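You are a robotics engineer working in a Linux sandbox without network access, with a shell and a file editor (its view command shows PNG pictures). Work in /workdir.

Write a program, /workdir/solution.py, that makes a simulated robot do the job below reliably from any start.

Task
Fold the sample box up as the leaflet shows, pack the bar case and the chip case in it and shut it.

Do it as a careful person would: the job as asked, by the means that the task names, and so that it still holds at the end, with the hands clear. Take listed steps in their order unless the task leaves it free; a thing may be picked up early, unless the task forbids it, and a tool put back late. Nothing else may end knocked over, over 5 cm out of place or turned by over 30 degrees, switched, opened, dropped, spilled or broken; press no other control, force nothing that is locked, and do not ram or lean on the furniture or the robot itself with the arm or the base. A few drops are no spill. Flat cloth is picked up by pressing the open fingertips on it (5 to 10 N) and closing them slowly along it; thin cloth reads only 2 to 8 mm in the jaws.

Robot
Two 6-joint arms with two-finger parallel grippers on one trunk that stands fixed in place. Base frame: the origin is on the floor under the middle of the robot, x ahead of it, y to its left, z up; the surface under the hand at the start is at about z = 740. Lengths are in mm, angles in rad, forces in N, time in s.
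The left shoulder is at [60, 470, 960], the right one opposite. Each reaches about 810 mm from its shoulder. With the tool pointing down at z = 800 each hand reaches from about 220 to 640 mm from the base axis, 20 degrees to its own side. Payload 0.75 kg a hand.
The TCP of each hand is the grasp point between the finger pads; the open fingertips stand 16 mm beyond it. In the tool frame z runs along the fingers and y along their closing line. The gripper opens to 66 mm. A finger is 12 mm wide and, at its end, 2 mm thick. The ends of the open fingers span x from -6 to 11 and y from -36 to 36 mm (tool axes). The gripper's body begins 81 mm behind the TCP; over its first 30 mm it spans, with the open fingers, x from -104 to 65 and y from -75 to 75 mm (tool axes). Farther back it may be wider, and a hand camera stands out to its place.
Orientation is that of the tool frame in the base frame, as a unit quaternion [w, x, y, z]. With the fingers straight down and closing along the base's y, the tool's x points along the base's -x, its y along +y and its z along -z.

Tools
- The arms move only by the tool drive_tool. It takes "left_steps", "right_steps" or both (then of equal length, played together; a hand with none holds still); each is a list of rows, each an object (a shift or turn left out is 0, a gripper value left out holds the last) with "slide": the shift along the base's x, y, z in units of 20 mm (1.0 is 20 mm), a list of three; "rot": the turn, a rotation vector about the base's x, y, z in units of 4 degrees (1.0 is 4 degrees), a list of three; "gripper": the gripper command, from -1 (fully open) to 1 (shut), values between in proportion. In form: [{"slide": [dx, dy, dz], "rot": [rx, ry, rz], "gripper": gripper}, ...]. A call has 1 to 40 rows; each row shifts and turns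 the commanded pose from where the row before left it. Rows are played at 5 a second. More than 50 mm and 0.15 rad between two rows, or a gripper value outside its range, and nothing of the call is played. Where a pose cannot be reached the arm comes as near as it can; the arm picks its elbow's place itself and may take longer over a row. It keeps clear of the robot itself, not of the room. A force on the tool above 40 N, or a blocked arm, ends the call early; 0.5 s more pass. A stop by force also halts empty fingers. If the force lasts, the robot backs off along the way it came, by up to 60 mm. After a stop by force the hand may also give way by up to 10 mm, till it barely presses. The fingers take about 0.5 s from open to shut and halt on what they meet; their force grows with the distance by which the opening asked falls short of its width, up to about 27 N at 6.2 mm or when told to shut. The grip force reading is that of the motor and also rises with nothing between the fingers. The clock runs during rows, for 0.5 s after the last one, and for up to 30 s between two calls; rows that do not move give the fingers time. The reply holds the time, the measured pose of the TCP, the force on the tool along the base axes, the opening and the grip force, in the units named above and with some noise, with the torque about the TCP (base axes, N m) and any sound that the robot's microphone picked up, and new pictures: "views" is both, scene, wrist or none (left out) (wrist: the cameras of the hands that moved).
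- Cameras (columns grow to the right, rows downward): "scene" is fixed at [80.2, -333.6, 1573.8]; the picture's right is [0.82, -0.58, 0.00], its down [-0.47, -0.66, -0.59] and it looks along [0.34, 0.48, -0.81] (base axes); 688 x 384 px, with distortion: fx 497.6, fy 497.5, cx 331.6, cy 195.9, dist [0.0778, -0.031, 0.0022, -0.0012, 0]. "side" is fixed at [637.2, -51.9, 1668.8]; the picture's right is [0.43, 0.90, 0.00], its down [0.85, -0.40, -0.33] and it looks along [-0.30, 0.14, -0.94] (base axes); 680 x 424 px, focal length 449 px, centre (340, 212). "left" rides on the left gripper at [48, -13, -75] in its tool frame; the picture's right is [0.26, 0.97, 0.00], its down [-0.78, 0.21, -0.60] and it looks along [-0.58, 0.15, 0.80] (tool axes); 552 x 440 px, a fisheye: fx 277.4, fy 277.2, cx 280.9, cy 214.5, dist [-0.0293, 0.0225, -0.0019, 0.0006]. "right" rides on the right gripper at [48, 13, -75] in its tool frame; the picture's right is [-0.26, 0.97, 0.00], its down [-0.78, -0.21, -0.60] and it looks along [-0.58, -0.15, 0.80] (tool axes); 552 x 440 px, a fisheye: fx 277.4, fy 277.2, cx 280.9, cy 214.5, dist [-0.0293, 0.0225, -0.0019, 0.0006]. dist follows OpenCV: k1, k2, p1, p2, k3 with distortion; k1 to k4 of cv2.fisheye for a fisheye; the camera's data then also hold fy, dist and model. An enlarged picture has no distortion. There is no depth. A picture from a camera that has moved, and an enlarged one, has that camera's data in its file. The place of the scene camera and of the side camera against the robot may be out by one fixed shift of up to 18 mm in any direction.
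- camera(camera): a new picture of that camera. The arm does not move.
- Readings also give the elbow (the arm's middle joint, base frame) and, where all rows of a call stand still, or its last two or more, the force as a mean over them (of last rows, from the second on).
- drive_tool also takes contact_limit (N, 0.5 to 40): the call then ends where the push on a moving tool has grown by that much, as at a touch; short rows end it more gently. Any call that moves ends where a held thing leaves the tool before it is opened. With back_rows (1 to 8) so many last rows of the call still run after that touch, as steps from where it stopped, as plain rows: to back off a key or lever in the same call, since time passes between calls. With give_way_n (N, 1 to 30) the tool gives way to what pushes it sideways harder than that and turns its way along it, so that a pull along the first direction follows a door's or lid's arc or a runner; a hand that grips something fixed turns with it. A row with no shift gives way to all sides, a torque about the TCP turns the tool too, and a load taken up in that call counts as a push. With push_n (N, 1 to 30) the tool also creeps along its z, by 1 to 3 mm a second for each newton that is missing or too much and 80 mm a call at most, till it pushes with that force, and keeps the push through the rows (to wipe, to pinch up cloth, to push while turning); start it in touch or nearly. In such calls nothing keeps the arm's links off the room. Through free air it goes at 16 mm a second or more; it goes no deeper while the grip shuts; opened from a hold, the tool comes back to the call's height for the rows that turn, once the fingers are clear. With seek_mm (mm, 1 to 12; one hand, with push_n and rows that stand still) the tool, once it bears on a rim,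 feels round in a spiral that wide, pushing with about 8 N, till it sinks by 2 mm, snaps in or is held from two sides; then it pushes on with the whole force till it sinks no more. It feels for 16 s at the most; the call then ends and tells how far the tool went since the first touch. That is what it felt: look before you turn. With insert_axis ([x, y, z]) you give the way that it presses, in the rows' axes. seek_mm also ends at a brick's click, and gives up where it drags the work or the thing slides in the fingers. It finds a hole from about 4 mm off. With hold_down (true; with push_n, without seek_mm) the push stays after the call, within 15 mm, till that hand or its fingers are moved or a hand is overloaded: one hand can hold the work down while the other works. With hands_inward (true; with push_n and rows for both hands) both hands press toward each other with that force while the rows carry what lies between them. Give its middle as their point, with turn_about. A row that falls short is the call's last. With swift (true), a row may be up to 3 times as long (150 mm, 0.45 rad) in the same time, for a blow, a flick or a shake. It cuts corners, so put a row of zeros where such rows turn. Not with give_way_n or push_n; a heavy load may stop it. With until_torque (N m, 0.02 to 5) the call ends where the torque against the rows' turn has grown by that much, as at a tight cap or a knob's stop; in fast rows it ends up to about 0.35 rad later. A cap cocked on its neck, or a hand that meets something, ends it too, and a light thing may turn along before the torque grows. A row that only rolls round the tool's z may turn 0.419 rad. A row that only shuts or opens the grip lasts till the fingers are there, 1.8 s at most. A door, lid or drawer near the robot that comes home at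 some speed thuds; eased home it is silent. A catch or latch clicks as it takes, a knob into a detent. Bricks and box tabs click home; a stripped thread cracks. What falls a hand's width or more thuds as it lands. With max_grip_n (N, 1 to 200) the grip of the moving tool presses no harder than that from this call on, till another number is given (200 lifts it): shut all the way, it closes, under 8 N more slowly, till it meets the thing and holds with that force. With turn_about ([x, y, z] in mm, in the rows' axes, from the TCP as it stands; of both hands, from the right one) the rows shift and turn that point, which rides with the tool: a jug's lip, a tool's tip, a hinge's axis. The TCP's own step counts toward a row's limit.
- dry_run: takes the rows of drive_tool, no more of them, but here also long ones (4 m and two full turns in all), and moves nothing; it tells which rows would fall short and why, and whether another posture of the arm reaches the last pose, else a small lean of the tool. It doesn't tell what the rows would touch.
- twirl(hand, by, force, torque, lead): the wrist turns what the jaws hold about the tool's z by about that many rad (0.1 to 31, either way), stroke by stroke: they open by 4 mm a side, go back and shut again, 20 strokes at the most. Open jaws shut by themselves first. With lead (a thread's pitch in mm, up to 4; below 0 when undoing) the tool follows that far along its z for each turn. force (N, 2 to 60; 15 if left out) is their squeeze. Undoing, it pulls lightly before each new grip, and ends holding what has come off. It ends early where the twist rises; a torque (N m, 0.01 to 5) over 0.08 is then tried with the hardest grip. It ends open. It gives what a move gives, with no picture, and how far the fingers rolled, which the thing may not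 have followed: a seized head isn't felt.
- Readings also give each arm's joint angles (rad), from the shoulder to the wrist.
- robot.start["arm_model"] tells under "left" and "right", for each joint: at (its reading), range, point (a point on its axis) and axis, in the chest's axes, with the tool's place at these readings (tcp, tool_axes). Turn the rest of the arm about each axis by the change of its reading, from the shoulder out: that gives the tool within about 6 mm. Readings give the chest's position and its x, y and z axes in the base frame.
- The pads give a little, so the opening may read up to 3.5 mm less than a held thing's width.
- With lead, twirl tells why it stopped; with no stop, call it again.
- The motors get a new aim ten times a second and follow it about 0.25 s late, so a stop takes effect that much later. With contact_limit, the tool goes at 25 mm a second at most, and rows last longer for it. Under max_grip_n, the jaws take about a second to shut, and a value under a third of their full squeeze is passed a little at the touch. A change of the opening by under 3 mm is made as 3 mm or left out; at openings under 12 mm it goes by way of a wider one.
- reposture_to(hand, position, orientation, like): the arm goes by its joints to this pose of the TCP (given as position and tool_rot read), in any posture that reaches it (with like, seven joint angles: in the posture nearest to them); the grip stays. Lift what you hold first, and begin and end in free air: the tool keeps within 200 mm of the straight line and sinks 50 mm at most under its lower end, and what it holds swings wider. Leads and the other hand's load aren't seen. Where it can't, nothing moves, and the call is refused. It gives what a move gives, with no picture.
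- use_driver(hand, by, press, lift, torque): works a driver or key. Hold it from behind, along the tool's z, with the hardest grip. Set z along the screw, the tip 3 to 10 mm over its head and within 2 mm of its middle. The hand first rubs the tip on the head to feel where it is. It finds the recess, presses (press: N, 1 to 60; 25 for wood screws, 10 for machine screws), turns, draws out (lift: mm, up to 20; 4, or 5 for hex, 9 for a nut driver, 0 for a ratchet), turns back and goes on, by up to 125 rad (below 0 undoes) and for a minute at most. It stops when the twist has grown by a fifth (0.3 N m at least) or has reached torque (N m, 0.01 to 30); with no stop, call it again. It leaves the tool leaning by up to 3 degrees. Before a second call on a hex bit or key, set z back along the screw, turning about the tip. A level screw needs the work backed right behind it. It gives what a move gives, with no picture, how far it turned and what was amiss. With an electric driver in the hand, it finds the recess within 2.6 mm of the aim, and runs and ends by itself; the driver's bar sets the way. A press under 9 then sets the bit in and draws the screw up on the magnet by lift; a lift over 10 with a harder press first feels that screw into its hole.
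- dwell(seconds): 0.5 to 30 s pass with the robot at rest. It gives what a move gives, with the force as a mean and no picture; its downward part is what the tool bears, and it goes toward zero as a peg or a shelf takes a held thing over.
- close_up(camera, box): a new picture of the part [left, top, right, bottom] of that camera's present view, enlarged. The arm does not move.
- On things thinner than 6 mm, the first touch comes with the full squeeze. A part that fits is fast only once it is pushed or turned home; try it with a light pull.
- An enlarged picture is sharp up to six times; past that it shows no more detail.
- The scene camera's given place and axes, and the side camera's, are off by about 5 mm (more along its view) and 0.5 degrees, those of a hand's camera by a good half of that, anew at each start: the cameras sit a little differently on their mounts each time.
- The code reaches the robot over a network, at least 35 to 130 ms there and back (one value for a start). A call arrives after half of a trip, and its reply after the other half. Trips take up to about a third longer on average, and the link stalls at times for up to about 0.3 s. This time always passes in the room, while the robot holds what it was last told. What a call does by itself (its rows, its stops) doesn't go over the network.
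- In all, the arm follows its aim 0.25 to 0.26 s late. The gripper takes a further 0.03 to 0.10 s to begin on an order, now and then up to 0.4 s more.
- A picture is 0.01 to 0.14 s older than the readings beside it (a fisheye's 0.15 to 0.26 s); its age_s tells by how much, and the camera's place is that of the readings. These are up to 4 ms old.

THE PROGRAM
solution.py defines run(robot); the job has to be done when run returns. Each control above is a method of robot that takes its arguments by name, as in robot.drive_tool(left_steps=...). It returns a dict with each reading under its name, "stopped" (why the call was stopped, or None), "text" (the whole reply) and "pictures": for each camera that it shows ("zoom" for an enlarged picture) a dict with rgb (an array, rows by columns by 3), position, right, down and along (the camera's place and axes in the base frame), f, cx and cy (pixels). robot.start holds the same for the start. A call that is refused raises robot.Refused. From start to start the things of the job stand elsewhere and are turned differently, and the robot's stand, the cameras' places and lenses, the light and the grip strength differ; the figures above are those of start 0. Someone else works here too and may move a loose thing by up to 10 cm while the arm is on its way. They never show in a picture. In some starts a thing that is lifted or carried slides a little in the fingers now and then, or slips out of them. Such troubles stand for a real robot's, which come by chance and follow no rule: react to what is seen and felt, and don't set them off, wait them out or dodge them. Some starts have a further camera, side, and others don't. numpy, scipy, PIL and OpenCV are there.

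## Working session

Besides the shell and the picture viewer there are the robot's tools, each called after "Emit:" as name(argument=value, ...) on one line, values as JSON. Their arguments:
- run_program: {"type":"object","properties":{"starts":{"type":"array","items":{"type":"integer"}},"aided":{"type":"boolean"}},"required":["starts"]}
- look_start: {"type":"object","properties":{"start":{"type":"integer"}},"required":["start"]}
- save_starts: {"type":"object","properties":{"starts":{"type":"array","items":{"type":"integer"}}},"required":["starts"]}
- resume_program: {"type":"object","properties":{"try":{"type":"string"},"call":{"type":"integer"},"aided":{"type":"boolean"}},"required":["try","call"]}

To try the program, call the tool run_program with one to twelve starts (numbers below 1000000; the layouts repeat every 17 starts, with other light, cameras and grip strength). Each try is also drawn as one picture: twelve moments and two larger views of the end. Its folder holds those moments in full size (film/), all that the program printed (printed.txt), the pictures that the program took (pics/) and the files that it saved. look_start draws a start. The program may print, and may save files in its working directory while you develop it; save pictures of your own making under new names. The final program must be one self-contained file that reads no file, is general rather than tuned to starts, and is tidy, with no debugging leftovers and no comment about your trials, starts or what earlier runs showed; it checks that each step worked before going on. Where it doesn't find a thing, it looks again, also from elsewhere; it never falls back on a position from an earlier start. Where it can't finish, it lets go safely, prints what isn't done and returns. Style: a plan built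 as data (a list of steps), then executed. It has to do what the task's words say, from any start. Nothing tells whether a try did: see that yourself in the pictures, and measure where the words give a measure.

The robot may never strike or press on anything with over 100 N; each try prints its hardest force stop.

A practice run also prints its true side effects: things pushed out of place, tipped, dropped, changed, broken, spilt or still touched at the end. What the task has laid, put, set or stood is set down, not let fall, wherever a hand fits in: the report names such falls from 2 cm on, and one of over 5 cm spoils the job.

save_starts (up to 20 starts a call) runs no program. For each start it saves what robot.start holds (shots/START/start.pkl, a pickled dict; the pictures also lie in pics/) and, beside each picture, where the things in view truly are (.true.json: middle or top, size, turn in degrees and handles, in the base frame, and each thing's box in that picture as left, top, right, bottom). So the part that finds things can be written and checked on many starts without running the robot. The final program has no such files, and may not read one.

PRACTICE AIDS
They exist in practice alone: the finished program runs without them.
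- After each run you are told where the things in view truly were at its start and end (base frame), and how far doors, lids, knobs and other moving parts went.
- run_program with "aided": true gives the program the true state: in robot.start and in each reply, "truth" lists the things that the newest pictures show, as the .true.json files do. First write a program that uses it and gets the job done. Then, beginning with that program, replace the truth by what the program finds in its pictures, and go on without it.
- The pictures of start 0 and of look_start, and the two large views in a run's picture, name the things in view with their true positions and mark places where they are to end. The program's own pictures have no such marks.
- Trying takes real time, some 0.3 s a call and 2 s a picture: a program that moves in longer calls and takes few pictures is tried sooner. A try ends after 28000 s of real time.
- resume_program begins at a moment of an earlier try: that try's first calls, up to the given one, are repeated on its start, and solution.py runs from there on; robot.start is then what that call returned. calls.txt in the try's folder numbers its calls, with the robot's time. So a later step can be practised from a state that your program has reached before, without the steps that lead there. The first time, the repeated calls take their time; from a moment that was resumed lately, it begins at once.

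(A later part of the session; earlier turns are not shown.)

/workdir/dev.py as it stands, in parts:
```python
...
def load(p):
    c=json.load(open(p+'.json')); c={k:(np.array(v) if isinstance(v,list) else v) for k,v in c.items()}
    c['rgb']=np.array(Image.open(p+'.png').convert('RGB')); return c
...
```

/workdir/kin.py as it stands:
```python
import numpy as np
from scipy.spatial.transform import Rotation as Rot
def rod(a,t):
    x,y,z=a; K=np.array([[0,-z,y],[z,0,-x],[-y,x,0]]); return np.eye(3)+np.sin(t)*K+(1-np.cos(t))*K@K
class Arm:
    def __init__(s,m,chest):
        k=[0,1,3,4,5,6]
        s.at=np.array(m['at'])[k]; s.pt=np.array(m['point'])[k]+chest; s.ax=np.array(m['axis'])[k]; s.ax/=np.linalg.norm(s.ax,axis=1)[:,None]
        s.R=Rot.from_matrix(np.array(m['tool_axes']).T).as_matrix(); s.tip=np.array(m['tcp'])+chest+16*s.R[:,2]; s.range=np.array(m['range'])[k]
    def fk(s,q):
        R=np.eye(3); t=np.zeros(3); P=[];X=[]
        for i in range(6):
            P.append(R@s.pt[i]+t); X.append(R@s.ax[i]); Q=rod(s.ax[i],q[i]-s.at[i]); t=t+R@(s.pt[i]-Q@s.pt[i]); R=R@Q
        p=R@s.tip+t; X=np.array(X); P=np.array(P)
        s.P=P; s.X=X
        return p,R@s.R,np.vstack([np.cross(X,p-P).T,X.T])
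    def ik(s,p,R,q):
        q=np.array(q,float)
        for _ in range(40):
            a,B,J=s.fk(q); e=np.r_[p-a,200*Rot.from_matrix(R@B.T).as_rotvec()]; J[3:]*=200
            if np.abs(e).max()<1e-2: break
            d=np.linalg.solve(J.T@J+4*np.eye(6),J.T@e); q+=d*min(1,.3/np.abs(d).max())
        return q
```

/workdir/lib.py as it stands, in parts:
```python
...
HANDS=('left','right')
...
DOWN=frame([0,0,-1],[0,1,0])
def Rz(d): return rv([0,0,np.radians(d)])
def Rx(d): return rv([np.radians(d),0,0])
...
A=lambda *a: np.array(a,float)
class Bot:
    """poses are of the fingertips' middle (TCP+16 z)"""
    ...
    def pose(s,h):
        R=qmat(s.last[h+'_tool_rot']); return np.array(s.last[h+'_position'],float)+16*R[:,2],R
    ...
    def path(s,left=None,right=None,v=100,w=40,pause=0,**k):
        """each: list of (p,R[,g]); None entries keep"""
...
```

```bash
cd /workdir; python3 - <<'E'
import pickle,numpy as np
from lib import *
from kin import *
L=pickle.load(open('runs/007_start13/log.pkl','rb')); M=pickle.load(open('runs/007_start13/arm.pkl','rb'))
for h in HANDS:
  a=Arm(M[h],A(0,0,960)); prev=None
  for l in L[:34]:
    (pc,Rc),(p,R),q,F,T=l[h]; q=np.array(q)[[0,1,3,4,5,6]]
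    pm,Rm,J=a.fk(q); qm=a.ik(p,R,q); qc=a.ik(pc,Rc,q)
    tau=J.T@np.r_[np.array(F)/1000,T]
    if prev is not None: print(h[0],np.round(q,1),'d',np.round((qm-prev)*1000).astype(int),'e',np.round((qc-qm)*1000).astype(int),'tau',np.round(tau*10).astype(int),pm-p)
    prev=qm
E
```

```text
l [ 0.5  0.1  2.5  2.   0.5 -0.6] d [ -37   10   73  155   51 -214] e [ -2  31  -6   3  11 -13] tau [ -2 -15 -19   3   3   0] [-0.   0.1 -0.1]
l [ 0.5  0.2  2.5  2.   0.5 -0.6] d [-40  12 -35 -29  -4  58] e [-11  33 -29 -22  12   8] tau [ 9 -1 23 -5  5  0] [ 0.2 -0.4  0.2]
l [ 0.5  0.1  2.5  2.   0.5 -0.5] d [ 50 -10  51  42  11  15] e [ -3   9 -10  -8  18  -1] tau [ -8  10 -16   3  -8  -1] [-0.1  0.2 -0.1]
l [ 0.6  0.   2.6  1.9  0.4 -0.4] d [  33 -110   36  -90 -102   87] e [  1  12  -3  22  12 -34] tau [ -9   7 -16   3  -4   0] [ 0.2 -0.3  0.3]
l [ 0.6  0.1  2.5  1.7  0.4 -0.2] d [  71   31  -97 -196   -8  255] e [ -3  34 -26  -3  17  -6] tau [ 3 -3 20 -4  1  0] [-0.1 -0.   0.3]
l [ 0.6  0.1  2.4  1.9  0.5 -0.4] d [ -68   70  -33  170   65 -165] e [ -9  30 -26 -10  15  -2] tau [ 7 -3 21 -5  2 -1] [-0.4 -0.6 -0.3]
l [ 0.6  0.2  2.3  1.7  0.5 -0.2] d [   9   16  -93 -169   -9  132] e [ -3  26 -22  -2  13 -12] tau [ 3 -3 20 -4  4  0] [ 0.1 -0.5  0.3]
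l [ 0.6  0.1  2.4  1.7  0.4 -0.3] d [ 12 -22  94  22 -30 -29] e [  5   4  -5  26   2 -32] tau [-13  10 -17   3  -8   0] [0.3 0.2 0.1]
l [ 0.6  0.2  2.4  2.   0.5 -0.6] d [ -20  100  -30  306   62 -306] e [ -8  31 -28 -20  12   2] tau [ 8 -4 19 -4  2  0] [ 0.5 -0.4  0.3]
l [ 0.5  0.2  2.4  1.7  0.5 -0.3] d [ -80  -66    8 -306   13  223] e [ -6   3 -10 -10  13  -7] tau [ -3  12 -14   3  -7   0] [-0.3 -0.1  0.4]
l [0.5 0.3 2.1 1.  0.6 1.2] d [  17   90 -368 -746  126 1546] e [ -8  26 -26  21  22 -26] tau [12  1 28 -5 14  0] [0.2 0.2 0.4]
l [0.5 0.3 2.1 1.  0.7 1.2] d [-31  17  -4 -30  31 -27] e [ -9  25 -18  17  15 -35] tau [ 5  0 17 -3  8  0] [-0.4  0.3 -0.3]
l [0.5 0.3 2.1 1.  0.6 1.2] d [  67   -1   64   75 -124   11] e [  0   0  -3  30   3 -29] tau [-11   1 -23   3 -12   0] [-0.3 -0.5  0.4]
l [0.4 0.2 2.1 1.  0.7 1.1] d [-80 -64  34  -2 125 -62] e [-13  -3  -6  18  21 -36] tau [ -7   8 -20   5 -14   1] [-0.3 -0.2  0.1]
l [0.5 0.3 2.1 1.  0.6 1.1] d [ 38  54 -67 -46 -76  17] e [ -5  25 -26  14  13 -25] tau [ 7  4 27 -4 13  0] [ 0.1 -0.1 -0.2]
l [0.5 0.3 2.1 1.1 0.6 1. ] d [ -30   32   32  140   11 -145] e [-10  27  -4  29  12 -39] tau [ -2 -13 -15   3  -3   0] [ 0.2 -0.3  0.3]
l [0.4 0.3 2.  1.  0.7 1.1] d [ -46   11  -93 -116  117  117] e [-13  31 -28  13  22 -25] tau [11  1 27 -5 14  0] [-0.  -0.1  0.2]
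l [0.5 0.2 2.1 1.  0.6 1.2] d [ 136  -78   92   17 -174  110] e [ -5  -6  -7  22  10 -32] tau [-10   2 -24   3 -12   0] [-0.2 -0.1 -0.1]
l [0.6 0.2 2.1 1.1 0.5 1.2] d [ 49   4  17  66 -37 -24] e [ -7  29  -6  39  13 -49] tau [ -6 -18 -20   3  -3   0] [0.5 0.2 0.7]
l [0.6 0.3 2.1 1.1 0.5 1.1] d [  -6   34    8   41   13 -125] e [-11  29  -8  35  15 -49] tau [  0 -14 -16   3  -2   0] [ 0.2  0.3 -0.2]
l [0.5 0.3 2.1 1.2 0.6 0.9] d [ -71   18    3   55   35 -144] e [-12  29  -5  30  19 -42] tau [  3 -15 -14   4   0   0] [-0.5 -0.   0.2]
l [0.7 0.5 1.9 1.2 0.6 0.3] d [ 164  200 -287    3   62 -655] e [ -1  17 -30 -19  18   1] tau [ 8  2 24 -5 10  0] [ 0.4 -0.1  0.8]
l [0.6 0.6 1.8 1.2 0.7 0.1] d [ -57   87  -54   55   68 -142] e [ -5  22 -38 -19  17   8] tau [13  3 27 -6 13  0] [-0.2 -0.2 -0.2]
l [ 0.6  0.6  1.9  1.4  0.6 -0. ] d [   8   -1   82  179  -93 -144] e [  1  -6 -19 -23   5  13] tau [-12   2 -22   5 -10   0] [ 0.   0.3 -0.6]
l [0.7 0.5 1.9 1.3 0.6 0.2] d [  36  -49    2 -168   11  193] e [  1 -16 -19 -27  14  15] tau [-11  11 -16   3 -14   0] [ 0.3 -0.1 -0.2]
l [0.7 0.5 1.8 1.1 0.6 0.4] d [  31    4  -99 -174   14  216] e [ -1  19 -26  -6  14  -3] tau [ 8  3 29 -6 13  0] [-0.2 -0.4  0.4]
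l [0.7 0.5 1.8 1.2 0.6 0.2] d [  25   -1   11  170   -9 -204] e [ -2  11 -13  -6  14  -5] tau [ -7 -11 -20   4  -7   0] [0.2 0.1 0.1]
l [0.7 0.5 1.7 1.  0.6 0.5] d [  18    0  -67 -233  -14  298] e [ -2  -1 -38 -20  18  13] tau [ 2 11 19 -4  6  0] [-0.  -0.4 -0.1]
l [0.7 0.5 1.8 1.1 0.6 0.4] d [ -27  -12  108   88   14 -144] e [-10 -15 -16 -13  22   2] tau [-10   8 -22   3 -16   0] [-0.8 -0.3  0.1]
l [0.7 0.5 1.7 1.  0.7 0.5] d [  -2    3 -120  -92   55  174] e [ -7  23 -43 -18  26  15] tau [15  2 28 -4 16  0] [-0.1  0.4 -0.2]
l [0.8 0.5 1.9 1.2 0.5 0.3] d [  37  -26  140  203 -140 -212] e [ -3 -17 -14  -7  17  -5] tau [ -6   6 -24   4 -10   0] [ 0.   0.2 -0.2]
l [0.7 0.5 1.9 1.2 0.6 0.3] d [-12  -2  11 -24  61 -55] e [ -8   0 -20 -22  22   6] tau [ -5   5 -15   4 -10   0] [-0.4  0.  -0.7]
l [0.6 0.4 1.8 0.6 0.9 1.8] d [ -95  -38 -108 -595  274 1491] e [-14   0 -21  21  15 -29] tau [ 2 16 21 -4  6  0] [-0.2 -0.3  0.3]
r [0.7 0.4 1.8 0.4 0.9 1.3] d [ -2 -23  45 -12  26 -16] e [ -5 -22   1  15   5 -25] tau [ -8  -2 -28   2 -20   1] [0.3 0.  0.2]
r [0.7 0.4 1.8 0.4 0.9 1.2] d [ -55  -17   37   76   -6 -106] e [-10 -17  -1  21  -1 -26] tau [ -8   1 -29   1 -19   0] [ 0.3  0.2 -0.4]
r [0.7 0.3 1.8 0.4 0.9 1.3] d [  0  -3 -36 -53  36  62] e [ -6 -15 -12  17   2 -20] tau [-6  7 -6 -2 -7  0] [-0.1 -0.3  0.1]
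r [0.7 0.3 1.8 0.4 0.9 1.3] d [ -9 -57  69  61  -7 -14] e [-11 -15  -3  20   3 -28] tau [ -4  -2 -30   3 -17   0] [-0.3 -0.3 -0.7]
r [0.7 0.3 1.8 0.4 0.8 1.3] d [ 72  -7  10 -40 -90  65] e [ -7 -15  -2  22  -3 -26] tau [ -5   4 -16   1 -10   0] [ 0.2 -0.1  0.1]
r [0.7 0.4 1.6 0.3 0.9 1.4] d [   1  121 -218  -64  137  111] e [  0  21 -30   8  16  -6] tau [ 0  4 27 -4 16  0] [-0.1 -0.4 -0.1]
r [0.7 0.4 1.7 0.3 0.9 1.4] d [-20   3  58 -36 -61 -43] e [ -8   2  -4  12  -1 -23] tau [  0  -9 -23   3 -11   1] [-0.   0.2 -0.3]
r [0.7 0.4 1.6 0.3 0.9 1.4] d [-15  16 -69  28  42   2] e [-10  14 -20  22  15 -20] tau [10  5 27 -1 16 -1] [ 0.2 -0.3  0.1]
r [0.7 0.4 1.7 0.4 0.9 1.3] d [ -39    1   60   47  -24 -102] e [-11   5  -4  21   4 -23] tau [  4  -9 -15   3  -5   0] [0.1 0.5 1. ]
r [0.7 0.4 1.8 0.4 0.8 1.3] d [  38  -42  157    1 -121   -3] e [ -2 -18  -6  12   6 -20] tau [-13   3 -22   0 -15   1] [0.2 0.3 0.1]
r [0.8 0.3 2.2 1.  0.2 0.1] d [   84  -103   337   603  -590 -1136] e [  0 -14  -3  17  -3 -17] tau [ -6   9 -17   1  -6   0] [ 0.1 -0.3 -0.2]
r [ 0.7  0.3  2.2  1.5  0.2 -0.4] d [ -60   23    3  526   13 -599] e [ -6  21 -21  -3   9  -3] tau [ 4 -5 16 -1  2  0] [0.6 0.  0.2]
r [0.8 0.3 2.1 0.9 0.2 0.1] d [  34    2  -59 -557   12  572] e [  0  15 -27 -55  16  46] tau [ 2 -1 17 -1  4  0] [-0.4  0.2 -0.2]
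r [0.8 0.3 2.1 1.2 0.2 0. ] d [  19   26   28  216  -26 -126] e [  0  21  -5  14   3 -17] tau [ -5 -14 -15   0  -2   0] [ 0.4 -0.2 -0.1]
r [0.7 0.3 2.1 0.9 0.3 0.1] d [ -78  -27  -21 -208   91  126] e [ -8 -14 -21  -1  15 -10] tau [ 4 24 21 -1  3  1] [-0.1  0.3  0.4]
r [0.7 0.2 2.2 0.9 0.2 0.2] d [ 46 -76  91  -9 -39  36] e [ -1 -12  -5 -16   3   8] tau [ -8   1 -23   1  -8   0] [-0.2 -0.1  0.4]
r [0.9 0.2 2.2 1.1 0.1 0.1] d [111  -1   0 166 -89 -84] e [ -4  13 -11  22   4 -27] tau [ 0 -5  2 -1  2 -1] [-0.6  0.1 -0.7]
r [ 0.9  0.3  2.3  2.2  0.1 -1. ] d [   31    29    46  1152   -68 -1115] e [ -3  20  -4 -96   5  98] tau [-3 -1  2  0  0  0] [ 0.1 -0.2 -0.1]
r [0.8 0.3 2.1 0.9 0.2 0.3] d [  -83    30  -139 -1351   107  1349] e [ -9  23 -26  15  18 -27] tau [ 4 -2 17 -1  5  0] [-0.2  0.2  0.2]
r [0.8 0.2 2.2 0.9 0.2 0.3] d [-14 -74 100 -18 -15 -26] e [ -6 -10  -5  29   5 -32] tau [ -4  12 -15   1  -6   1] [-0.1  0.3  0.5]
r [ 0.8  0.2  2.3  1.5  0.1 -0.3] d [  28    0   51  612  -58 -592] e [ -2  -5   2  59   4 -66] tau [ -6  -2 -19   1  -2   0] [-0.  -0.3  0.1]
r [ 0.9  0.2  2.3  1.8  0.3 -0.7] d [  47  -18   67  325  185 -361] e [ -3  -8  -7 -38  12  25] tau [ -3   6 -18   2  -3   0] [-0.  -0.2 -0.2]
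r [ 0.8  0.3  2.3  1.9  0.4 -0.8] d [ -38   79  -16   94  100 -153] e [ -9  22 -23 -29  13  18] tau [ 5 -6 13 -3  1  0] [ 0.3 -0.6 -0.4]
r [ 0.9  0.3  2.3  2.3  0.3 -1.1] d [  85    7  -25  354  -97 -262] e [  0  20 -22 -24  -1  20] tau [ 2 -4 17 -2 -1  0] [-0.  -0.1 -0.1]
r [ 0.8  0.2  2.2  1.4  0.3 -0.3] d [ -71  -47  -72 -879  -18  812] e [-10 -12 -21 -42  19  28] tau [ 6 21 16 -2  0  0] [-0.4 -0.3 -0.1]
r [ 0.9  0.2  2.4  1.8  0.3 -0.6] d [  20  -55  159  391    0 -309] e [ -4  -6  -9 -33   6  21] tau [ -8   8 -12   2  -3   0] [ 0.2 -0.2  0. ]
r [ 0.9  0.1  2.4  1.7  0.3 -0.5] d [ 38 -51  -1 -91 -15  31] e [ -5  -5 -19 -31  10  16] tau [-3 16 12 -1 -5  1] [ 0.   0.4 -0. ]
r [ 0.9  0.1  2.4  1.9  0.3 -0.7] d [  -2  -13   49  226   22 -203] e [-10  -4  -5 -33  13  23] tau [  0   2 -24   2   0  -1] [ 0.6 -0.2  0.2]
r [ 0.9  0.1  2.4  2.2  0.3 -1. ] d [  42    2   10  308  -16 -227] e [  1  25  -5 -26   6  15] tau [ -1 -13 -14   1   3  -1] [-0.4  0.1 -0.2]
r [ 0.9  0.1  2.4  2.1  0.3 -0.9] d [ -8  11   1 -93  32  25] e [ -7  23 -10 -34  10  20] tau [ 7 -9 -6  1  4  1] [ 0.1 -0.1 -0.1]
r [ 0.9  0.2  2.3  1.9  0.4 -0.8] d [ -62  102 -108 -203   75  161] e [-12  20 -25 -63  14  48] tau [11  2 23 -4  2  0] [ 0.3 -0.5 -0.3]
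r [ 0.9  0.2  2.3  2.2  0.3 -1. ] d [  33    0    6  247  -44 -191] e [ -3  15  -2 -11   5   6] tau [ -7  -6 -14   2   2   0] [ 0.3 -0.5 -0.3]
r [0.9 0.3 2.  0.1 0.4 1.7] d [  -16    33  -365 -2039    84  2653] e [-17  21 -21  70  11 -77] tau [-1  7 27  0 12  1] [-0.1  0.5  0.8]
```

```bash
cd /workdir
cat > solution.py <<'E'
import sys; sys.path.insert(0,'/workdir')
from lib import *
from kin import Arm
def run(robot):
    b=Bot(robot); rng=np.random.default_rng(1)
    M=robot.start['arm_model']; arm={h:Arm(M[h],A(0,0,960)) for h in HANDS}
    Q=lambda h:np.array(b.last[h+'_joint angles'])[[0,1,3,4,5,6]]
    log=[]
    for i,(x,y,lean,z) in enumerate([(300,200,0,880),(330,100,15,860),(400,90,20,850),(300,110,-10,860)]):
        W={h:(A(x,sg*y,z),Rx(-sg*lean)@Rz(sg*20)@DOWN) for h,sg in(('left',1),('right',-1))}
        b.path(**{h:[W[h]] for h in W},v=150,w=40)
        q0={h:arm[h].ik(*W[h],Q(h)) for h in HANDS}; d=np.zeros(6)
        for j in range(16):
            d=np.clip(d+rng.choice([0,0,.012,-.012,.03,-.03,.07,-.07],6),-.07,.07)
            b.path(**{h:[arm[h].fk(q0[h]+d)[:2]] for h in W},v=[40,100][j%2],pause=[0,0,0,3,0][j%5])
            log.append({h:(q0[h]+d,arm[h].ik(*b.pose(h),Q(h)),b.last[h+'_wrist_force'],b.last[h+'_moment']) for h in HANDS})
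    pickle.dump((M,log),open('j.pkl','wb'))
E
```

```text
(no output)
```

Emit:
run_program(starts=[13,0])

```text
start 13: the program ran to its end; ended at 93 s after 68 calls; force stops 0; side effects: none; picture: runs/008_start13/film.png
truly, at the start (base frame, mm): sample box middle [324.0, 120.0, 741.0], turned -2.0 degrees; bar case middle [367.0, -175.0, 748.0], turned -153.0 degrees; sample box inside top [324.0, 122.0, 743.0], turned -2.0 degrees; chip case middle [540.0, -120.0, 748.0], turned -175.0 degrees; sample box inner wall middle [320.0, -30.0, 741.0], turned to -0.0 degrees (shut 90.0, open 0.0); sample box wall top middle [321.0, 2.0, 741.0], turned to -0.0 degrees (shut 90.0, open 0.0); sample box front wall middle [322.0, 35.0, 741.0], turned to -0.0 degrees (shut 90.0, open 0.0); sample box left side middle [224.0, 123.0, 741.0], turned to -0.0 degrees (shut 90.0, open 0.0); sample box left front ear middle [221.0, 41.0, 741.0], turned to -0.0 degrees (shut 90.0, open 0.0); sample box right front ear middle [422.0, 35.0, 741.0], turned to -0.0 degrees (shut 90.0, open 0.0); sample box left back ear middle [226.0, 206.0, 741.0], turned to 0.0 degrees (shut 90.0, open 0.0); sample box back wall middle [327.0, 206.0, 741.0], turned to -0.0 degrees (shut 90.0, open 0.0); sample box right side middle [425.0, 117.0, 741.0], turned to -0.0 degrees (shut 90.0, open 0.0); sample box right back ear middle [427.0, 200.0, 741.0], turned to 0.0 degrees (shut 90.0, open 0.0); sample box left lid wing middle [243.0, 292.0, 741.0], turned to 0.0 degrees (shut 90.0, open 0.0); sample box lid middle [330.0, 286.0, 741.0], turned to -0.0 degrees (shut 90.0, open 0.0)
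truly, at the end (base frame, mm): sample box middle [324.0, 120.0, 741.0], turned -2.0 degrees; bar case middle [367.0, -175.0, 748.0], turned -153.0 degrees; sample box inside top [324.0, 122.0, 743.0], turned -2.0 degrees; chip case middle [540.0, -120.0, 748.0], turned -175.0 degrees; sample box front wall middle [322.0, 35.0, 741.0], turned to -0.0 degrees (shut 90.0, open 0.0); sample box left side middle [224.0, 123.0, 741.0], turned to -0.0 degrees (shut 90.0, open 0.0); sample box inner wall middle [320.0, -30.0, 741.0], turned to -0.0 degrees (shut 90.0, open 0.0); sample box left front ear middle [221.0, 41.0, 741.0], turned to -0.0 degrees (shut 90.0, open 0.0); sample box wall top middle [321.0, 2.0, 741.0], turned to -0.0 degrees (shut 90.0, open 0.0); sample box back wall middle [327.0, 206.0, 741.0], turned to -0.0 degrees (shut 90.0, open 0.0); sample box left back ear middle [226.0, 206.0, 741.0], turned to 0.0 degrees (shut 90.0, open 0.0); sample box right side middle [425.0, 117.0, 741.0], turned to -0.0 degrees (shut 90.0, open 0.0); sample box right front ear middle [422.0, 35.0, 741.0], turned to -0.0 degrees (shut 90.0, open 0.0); sample box right back ear middle [427.0, 200.0, 741.0], turned to 0.0 degrees (shut 90.0, open 0.0); sample box lid middle [330.0, 286.0, 741.0], turned to -0.0 degrees (shut 90.0, open 0.0); sample box left lid wing middle [243.0, 292.0, 741.0], turned to 0.0 degrees (shut 90.0, open 0.0)
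truly, parts that move: sample box inner wall turns from 90 (shut) to 0 (open) degrees: -0 at the start, -0 to -0 on the way, -0 at the end; sample box wall top turns from 90 (shut) to 0 (open) degrees: -0 at the start, -0 to -0 on the way, -0 at the end; sample box front wall turns from 90 (shut) to 0 (open) degrees: -0 at the start, -0 to -0 on the way, -0 at the end; sample box left side turns from 90 (shut) to 0 (open) degrees: -0 at the start, -0 to -0 on the way, -0 at the end; sample box left front ear turns from 90 (shut) to 0 (open) degrees: -0 at the start, -0 to -0 on the way, -0 at the end; sample box right front ear turns from 90 (shut) to 0 (open) degrees: -0 at the start, -0 to -0 on the way, -0 at the end; sample box left back ear turns from 90 (shut) to 0 (open) degrees: 0 at the start, 0 to 0 on the way, 0 at the end; sample box back wall turns from 90 (shut) to 0 (open) degrees: -0 at the start, -0 to -0 on the way, -0 at the end

start 0: the program ran to its end; ended at 85 s after 68 calls; force stops 0; side effects: none; picture: runs/008_start0/film.png
truly, at the start (base frame, mm): sample box middle [482.0, 92.0, 741.0], turned -8.0 degrees; bar case middle [266.0, -41.0, 748.0], turned -122.0 degrees; sample box inside top [483.0, 94.0, 743.0], turned -8.0 degrees; chip case middle [425.0, -170.0, 748.0], turned -157.0 degrees; sample box left side middle [383.0, 106.0, 741.0], turned to -0.0 degrees (shut 90.0, open 0.0); sample box left back ear middle [394.0, 188.0, 741.0], turned to 0.0 degrees (shut 90.0, open 0.0); sample box left front ear middle [371.0, 24.0, 741.0], turned to -0.0 degrees (shut 90.0, open 0.0); sample box inner wall middle [462.0, -57.0, 741.0], turned to -0.0 degrees (shut 90.0, open 0.0); sample box wall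 top middle [466.0, -25.0, 741.0], turned to -0.0 degrees (shut 90.0, open 0.0); sample box left lid wing middle [420.0, 271.0, 741.0], turned to 0.0 degrees (shut 90.0, open 0.0); sample box back wall middle [494.0, 177.0, 741.0], turned to -0.0 degrees (shut 90.0, open 0.0); sample box front wall middle [471.0, 7.0, 741.0], turned to -0.0 degrees (shut 90.0, open 0.0); sample box lid middle [505.0, 257.0, 741.0], turned to -0.0 degrees (shut 90.0, open 0.0); sample box right front ear middle [571.0, -4.0, 741.0], turned to -0.0 degrees (shut 90.0, open 0.0); sample box right side middle [582.0, 78.0, 741.0], turned to -0.0 degrees (shut 90.0, open 0.0); sample box right back ear middle [593.0, 160.0, 741.0], turned to 0.0 degrees (shut 90.0, open 0.0)
truly, at the end (base frame, mm): sample box middle [482.0, 92.0, 741.0], turned -8.0 degrees; bar case middle [266.0, -41.0, 748.0], turned -122.0 degrees; sample box inside top [483.0, 94.0, 743.0], turned -8.0 degrees; chip case middle [425.0, -170.0, 748.0], turned -157.0 degrees; sample box left side middle [383.0, 106.0, 741.0], turned to -0.0 degrees (shut 90.0, open 0.0); sample box left front ear middle [371.0, 24.0, 741.0], turned to -0.0 degrees (shut 90.0, open 0.0); sample box left back ear middle [394.0, 188.0, 741.0], turned to 0.0 degrees (shut 90.0, open 0.0); sample box inner wall middle [462.0, -57.0, 741.0], turned to -0.0 degrees (shut 90.0, open 0.0); sample box wall top middle [466.0, -25.0, 741.0], turned to -0.0 degrees (shut 90.0, open 0.0); sample box front wall middle [471.0, 7.0, 741.0], turned to -0.0 degrees (shut 90.0, open 0.0); sample box back wall middle [494.0, 177.0, 741.0], turned to -0.0 degrees (shut 90.0, open 0.0); sample box left lid wing middle [420.0, 271.0, 741.0], turned to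 0.0 degrees (shut 90.0, open 0.0); sample box lid middle [505.0, 257.0, 741.0], turned to -0.0 degrees (shut 90.0, open 0.0); sample box right side middle [582.0, 78.0, 741.0], turned to -0.0 degrees (shut 90.0, open 0.0); sample box right front ear middle [571.0, -4.0, 741.0], turned to -0.0 degrees (shut 90.0, open 0.0); sample box right back ear middle [593.0, 160.0, 741.0], turned to 0.0 degrees (shut 90.0, open 0.0)
truly, parts that move: sample box left side turns from 90 (shut) to 0 (open) degrees: -0 at the start, -0 to -0 on the way, -0 at the end; sample box left back ear turns from 90 (shut) to 0 (open) degrees: 0 at the start, 0 to 0 on the way, 0 at the end; sample box left front ear turns from 90 (shut) to 0 (open) degrees: -0 at the start, -0 to -0 on the way, -0 at the end; sample box inner wall turns from 90 (shut) to 0 (open) degrees: -0 at the start, -0 to -0 on the way, -0 at the end; sample box wall top turns from 90 (shut) to 0 (open) degrees: -0 at the start, -0 to -0 on the way, -0 at the end; sample box left lid wing turns from 90 (shut) to 0 (open) degrees: 0 at the start, 0 to 0 on the way, 0 at the end; sample box back wall turns from 90 (shut) to 0 (open) degrees: -0 at the start, -0 to -0 on the way, -0 at the end; sample box front wall turns from 90 (shut) to 0 (open) degrees: -0 at the start, -0 to -0 on the way, -0 at the end
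```

```bash
cd /workdir; python3 -c "import matplotlib" ; cat > t.py <<'E'
import pickle,numpy as np,cv2
from lib import *
from kin import *
img=np.full((4*250,6*300,3),255,np.uint8); r=0
for s in(13,0):
  M,L=pickle.load(open(f'runs/008_start{s}/j.pkl','rb'))
  for h in HANDS:
    a=Arm(M[h],A(0,0,960))
    qc=np.array([l[h][0] for l in L]); q=np.array([l[h][1] for l in L]); e=(qc-q)*1000; d=np.diff(q,axis=0,prepend=q[:1])*1000
    tau=[]
    for l in L:
        p,R,J=a.fk(l[h][1]); F=np.array(l[h][2]); T=np.array(l[h][3])+np.cross(-16*R[:,2],F)/1000; tau.append(J.T@np.r_[F/1000,T])
    tau=np.array(tau)
    for j in range(6):
        cv2.rectangle(img,(j*300,r*250),(j*300+300,r*250+250),(0,0,0)); cv2.line(img,(j*300,r*250+125),(j*300+300,r*250+125),(180,180,180)); cv2.line(img,(j*300+150,r*250),(j*300+150,r*250+250),(180,180,180))
        for i in range(len(L)):
            if i%16: cv2.circle(img,(int(j*300+150+d[i,j]*1.4),int(r*250+125-e[i,j]*4)),3,[(255,0,0),(0,160,0),(0,0,255),(200,0,200)][i//16],-1)
        k=np.arange(len(L))%16>0; up=k&(d[:,j]>5); dn=k&(d[:,j]<-5)
        print(s,h,j,'up %.1f±%.1f dn %.1f±%.1f'%(e[up,j].mean(),e[up,j].std(),e[dn,j].mean(),e[dn,j].std()),'tau up %.2f±%.2f dn %.2f±%.2f'%(tau[up,j].mean(),tau[up,j].std(),tau[dn,j].mean(),tau[dn,j].std()), 'corr %.2f'%np.corrcoef(e[:,j],tau[:,j])[0,1])
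    r+=1
cv2.imwrite('a.png',img)
E
python3 t.py
```

```text
13 left 0 up 0.9±1.8 dn -4.9±2.5 tau up -0.08±0.31 dn 0.11±0.22 corr -0.21
13 left 1 up 24.6±4.4 dn -15.5±5.8 tau up -0.34±0.91 dn 1.59±0.89 corr -0.66
13 left 2 up -10.7±5.1 dn -25.9±4.0 tau up -1.93±0.75 dn 2.22±0.65 corr -0.76
13 left 3 up 6.1±4.0 dn 2.2±4.0 tau up -0.17±0.16 dn 0.05±0.14 corr -0.16
13 left 4 up 8.0±6.0 dn 4.3±6.6 tau up -0.11±0.98 dn 0.41±1.11 corr -0.33
13 left 5 up -3.7±5.1 dn -9.9±4.5 tau up -0.03±0.03 dn 0.02±0.04 corr -0.21
13 right 0 up -0.2±1.9 dn -6.4±2.4 tau up -0.09±0.28 dn 0.14±0.34 corr -0.13
13 right 1 up 20.3±4.0 dn -19.8±5.1 tau up -0.42±0.84 dn 1.59±0.81 corr -0.70
13 right 2 up -7.3±4.9 dn -18.0±4.2 tau up -1.72±0.80 dn 2.07±0.62 corr -0.66
13 right 3 up 9.5±3.5 dn 6.3±4.4 tau up -0.09±0.17 dn 0.01±0.14 corr -0.16
13 right 4 up 8.4±5.7 dn 0.6±5.6 tau up -0.45±0.93 dn 0.63±1.06 corr -0.39
13 right 5 up -6.3±5.4 dn -11.2±3.2 tau up -0.01±0.03 dn 0.02±0.03 corr -0.28
0 left 0 up -2.5±2.4 dn -6.5±2.3 tau up -0.12±0.23 dn 0.21±0.23 corr -0.24
0 left 1 up 21.2±4.9 dn -18.4±6.7 tau up -0.41±0.94 dn 1.54±0.94 corr -0.70
0 left 2 up -9.5±7.0 dn -20.5±5.5 tau up -2.08±0.71 dn 2.07±0.80 corr -0.64
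0 left 3 up 8.7±3.8 dn 6.0±4.1 tau up -0.08±0.19 dn 0.01±0.12 corr -0.31
0 left 4 up 11.4±7.8 dn 4.9±6.7 tau up -0.48±1.13 dn 0.73±0.87 corr -0.32
0 left 5 up -10.9±6.1 dn -14.1±4.3 tau up -0.01±0.03 dn 0.01±0.04 corr -0.03
0 right 0 up -3.4±2.3 dn -8.1±2.1 tau up -0.14±0.33 dn 0.13±0.23 corr -0.27
0 right 1 up 20.7±5.0 dn -22.7±6.7 tau up -0.56±0.84 dn 1.53±0.84 corr -0.68
0 right 2 up -5.1±5.7 dn -15.6±5.2 tau up -1.76±0.95 dn 1.90±0.68 corr -0.69
0 right 3 up 14.9±4.2 dn 9.7±3.5 tau up -0.12±0.16 dn 0.02±0.14 corr -0.43
0 right 4 up 4.7±7.5 dn -0.1±8.1 tau up -0.25±1.11 dn 0.69±0.99 corr -0.22
0 right 5 up -10.9±5.5 dn -18.0±3.8 tau up -0.03±0.03 dn 0.02±0.04 corr -0.21Traceback (most recent call last):
  File "<string>", line 1, in <module>
    import matplotlib
ModuleNotFoundError: No module named 'matplotlib'
```

View /workdir/a.png

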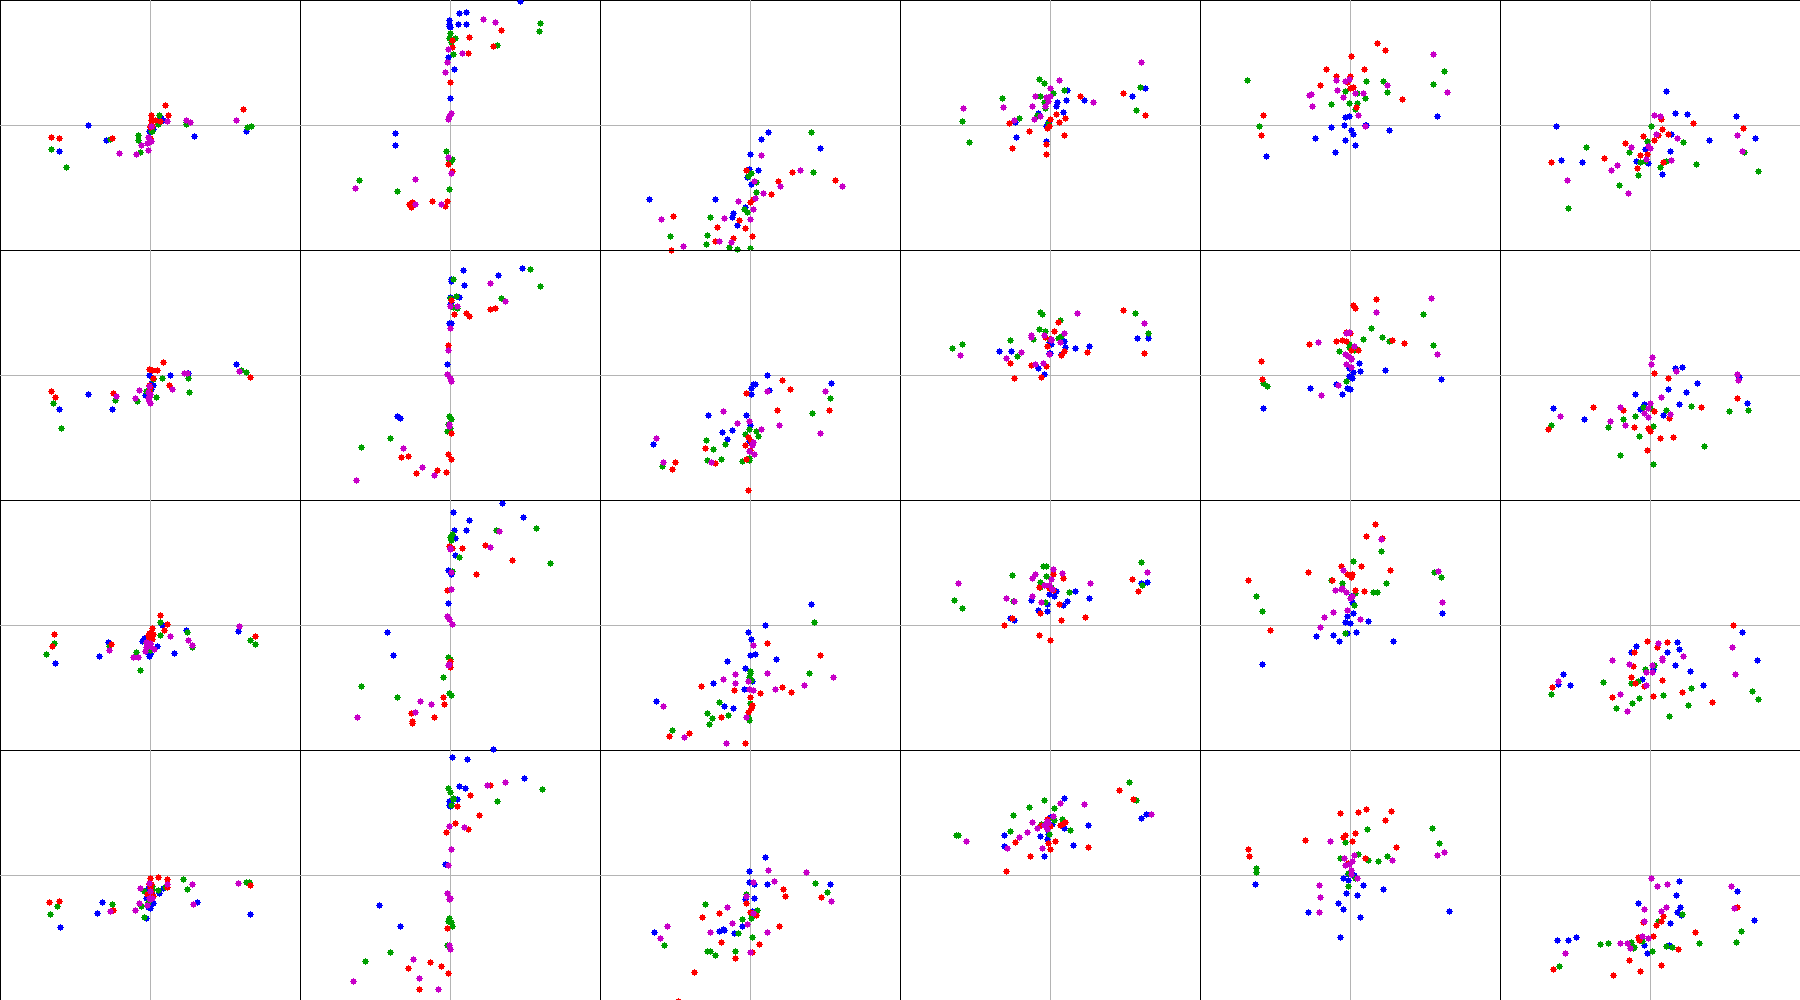

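```bash
cd /workdir; cat > t.py <<'E'
import pickle,numpy as np,cv2
from lib import *
from kin import *
from scipy.optimize import least_squares
np.set_printoptions(precision=2)
for s in(13,0):
  M,L=pickle.load(open(f'runs/008_start{s}/j.pkl','rb'))
  for h in HANDS:
    a=Arm(M[h],A(0,0,960))
    qc=np.array([l[h][0] for l in L]); q=np.array([l[h][1] for l in L]); k=[i for i in range(len(L)) if i%16]
    Js=[a.fk(x)[2] for x in q]
    def res(x,full=False):
        out=[]
        for i in k:
            c=qc[i]-x[6+6*(i//16):12+6*(i//16)]/1000
            pred=np.clip(q[i-1],c-x[:6]/1000,c+x[:6]/1000)
            d=Js[i]@(q[i]-pred); d[3:]*=100 if not full else 57.3; out.append(d)
        return np.array(out) if full else np.ravel(out)
    r=least_squares(res,np.r_[3,20,6,2,3,3,np.zeros(24)])
    print(s,h,'band',r.x[:6],'\n',r.x[6:].reshape(4,6),'rms',res(r.x,True).std(0))
    # force vs error
    for lab,w in(('tcp',16),('wrist',216)):
      X=[];Y=[]
      for i in range(len(L)):
        p,R,J=a.fk(q[i]); F=np.array(L[i][h][2]); X.append(J.T@np.r_[F/1000,np.cross(-w*R[:,2],F)/1000]); Y.append(qc[i]-q[i]-r.x[6+6*(i//16):12+6*(i//16)]/1000)
      X=np.array(X);Y=np.array(Y)
      print('   ',lab,[ '%.2f %.0f'%(np.corrcoef(X[:,j],Y[:,j])[0,1],np.polyfit(Y[:,j],X[:,j],1)[0]) for j in range(3)])
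E
python3 t.py
```

```text
13 left band [ 2.92 18.74  8.64  2.28  2.05  3.47] 
 [[ -2.51  10.78 -14.     2.95  -1.17  -3.75]
 [ -1.6    4.91 -19.6    2.58   5.44  -6.25]
 [ -0.78   1.   -22.11  -1.25  13.18  -4.45]
 [ -1.38   3.57 -20.27   5.25   8.2   -5.6 ]] rms [0.65 0.73 0.81 0.18 0.15 0.17]
    tcp ['-0.22 -23', '-0.69 -51', '-0.84 -221']
    wrist ['-0.36 -30', '-0.97 -76', '-0.86 -118']
13 right band [ 2.97 18.32  7.64  2.51  4.58  3.35] 
 [[ -2.85   5.37  -8.08   4.56  -3.47  -5.49]
 [ -3.42   0.12 -11.53  10.19   1.89 -11.74]
 [ -1.72  -2.59 -15.53   3.88  10.87  -8.47]
 [ -2.13   0.14 -14.78   6.87   6.99  -4.63]] rms [0.78 0.8  0.86 0.18 0.14 0.18]
    tcp ['-0.13 -13', '-0.70 -49', '-0.72 -192']
    wrist ['-0.35 -27', '-0.95 -75', '-0.66 -96']
0 left band [ 1.84 18.26  8.02  2.53  3.01  2.68] 
 [[ -5.46   8.37  -8.93   6.84  -1.84 -10.96]
 [ -4.74   1.49 -12.92  10.66   4.87 -16.72]
 [ -2.62  -1.2  -19.06   4.34  13.51 -11.22]
 [ -4.08   3.59 -19.77   9.36  12.28 -10.18]] rms [0.81 0.83 1.15 0.21 0.16 0.16]
    tcp ['-0.22 -28', '-0.72 -52', '-0.73 -190']
    wrist ['-0.35 -37', '-0.96 -77', '-0.69 -95']
0 right band [ 2.62 19.75  7.77  3.06  4.01  3.72] 
 [[ -6.48   6.17  -6.42   9.5   -6.66 -11.05]
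 [ -3.75  -2.12  -6.32  11.25  -2.26 -13.55]
 [ -5.1   -5.83 -11.38  10.49   8.17 -17.77]
 [ -4.6   -3.27  -8.24  11.95   0.81  -9.37]] rms [0.94 0.87 1.13 0.17 0.19 0.17]
    tcp ['-0.31 -36', '-0.71 -48', '-0.73 -195']
    wrist ['-0.32 -29', '-0.96 -74', '-0.71 -100']
```

```bash
cd /workdir; cat > t.py <<'E'
import pickle,numpy as np,cv2
from lib import *
from kin import *
np.set_printoptions(precision=2)
band=A(2.6,18.8,8,2.6,3.4,3.3)
rows={j:[] for j in range(6)}; n=0
for s in(13,0):
  M,L=pickle.load(open(f'runs/008_start{s}/j.pkl','rb'))
  for h in HANDS:
    a=Arm(M[h],A(0,0,960))
    qc=np.array([l[h][0] for l in L]); q=np.array([l[h][1] for l in L])
    for i in range(len(L)):
        if i%16==0: continue
        p,R,J=a.fk(q[i]); pts=[a.P[2],a.P[4],p-110*R[:,2]]
        for j in range(6):
            d=q[i,j]-q[i-1,j]
            if abs(d)<.004: continue
            f=[-np.cross(a.X[j],x-a.P[j])[2]/1000 if m else 0 for x,m in zip(pts,(j<2,j<3,True))]+[-np.cross(a.X[j],R[:,0])[2]]
            rows[j].append((np.r_[f,np.eye(4)[n]],(qc[i,j]-q[i,j])*1000-band[j]*np.sign(d)))
    n+=1
for j in range(6):
    X=np.array([r[0] for r in rows[j]]);y=np.array([r[1] for r in rows[j]])
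    for cols in([2,4,5,6,7],[0,1,2,4,5,6,7],[2,3,4,5,6,7]):
        w=np.linalg.lstsq(X[:,cols],y,rcond=1e-4)[0]; print(j,cols[:-4],w,(y-X[:,cols]@w).std().round(2))
E
python3 t.py
```

```text
0 [2] [ 0.   -1.98 -3.39 -4.58 -5.85] 2.3
0 [0, 1, 2] [ 0.    0.    0.   -1.98 -3.39 -4.58 -5.85] 2.3
0 [2, 3] [ 0.    0.   -1.98 -3.39 -4.58 -5.85] 2.3
1 [2] [-85.09  40.64  36.75  38.37  35.82] 3.24
1 [0, 1, 2] [ 142.39 -181.7   -37.99   74.17   70.16   71.88   69.42] 2.98
1 [2, 3] [-86.86  -6.16  39.35  35.49  37.04  34.5 ] 3.18
2 [2] [-10.48 -15.95  -9.68 -11.74  -7.17] 5.68
2 [0, 1, 2] [  0.   243.15 -76.96 -61.36 -55.1  -57.31 -52.64] 5.4
2 [2, 3] [ 20.17  12.8  -19.81 -13.57 -15.7  -11.04] 5.59
3 [2] [50.99  4.76  8.19  8.18 12.71] 4.07
3 [0, 1, 2] [ 0.   -0.   50.99  4.76  8.19  8.18 12.71] 4.07
3 [2, 3] [ -9.89 -44.42 -31.34 -27.86 -27.83 -23.47] 3.75
4 [2] [161.91   5.55   4.05   7.72   1.71] 6.31
4 [0, 1, 2] [  0.     0.   161.91   5.55   4.05   7.72   1.71] 6.31
4 [2, 3] [235.57  10.02   9.08   7.78  11.34   5.37] 6.27
5 [2] [  0.    -6.62  -8.76 -12.59 -14.34] 4.99
5 [0, 1, 2] [  0.    -0.     0.    -6.62  -8.76 -12.59 -14.34] 4.99
5 [2, 3] [  0.     7.56  -6.13  -8.38 -12.21 -13.81] 4.74
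```

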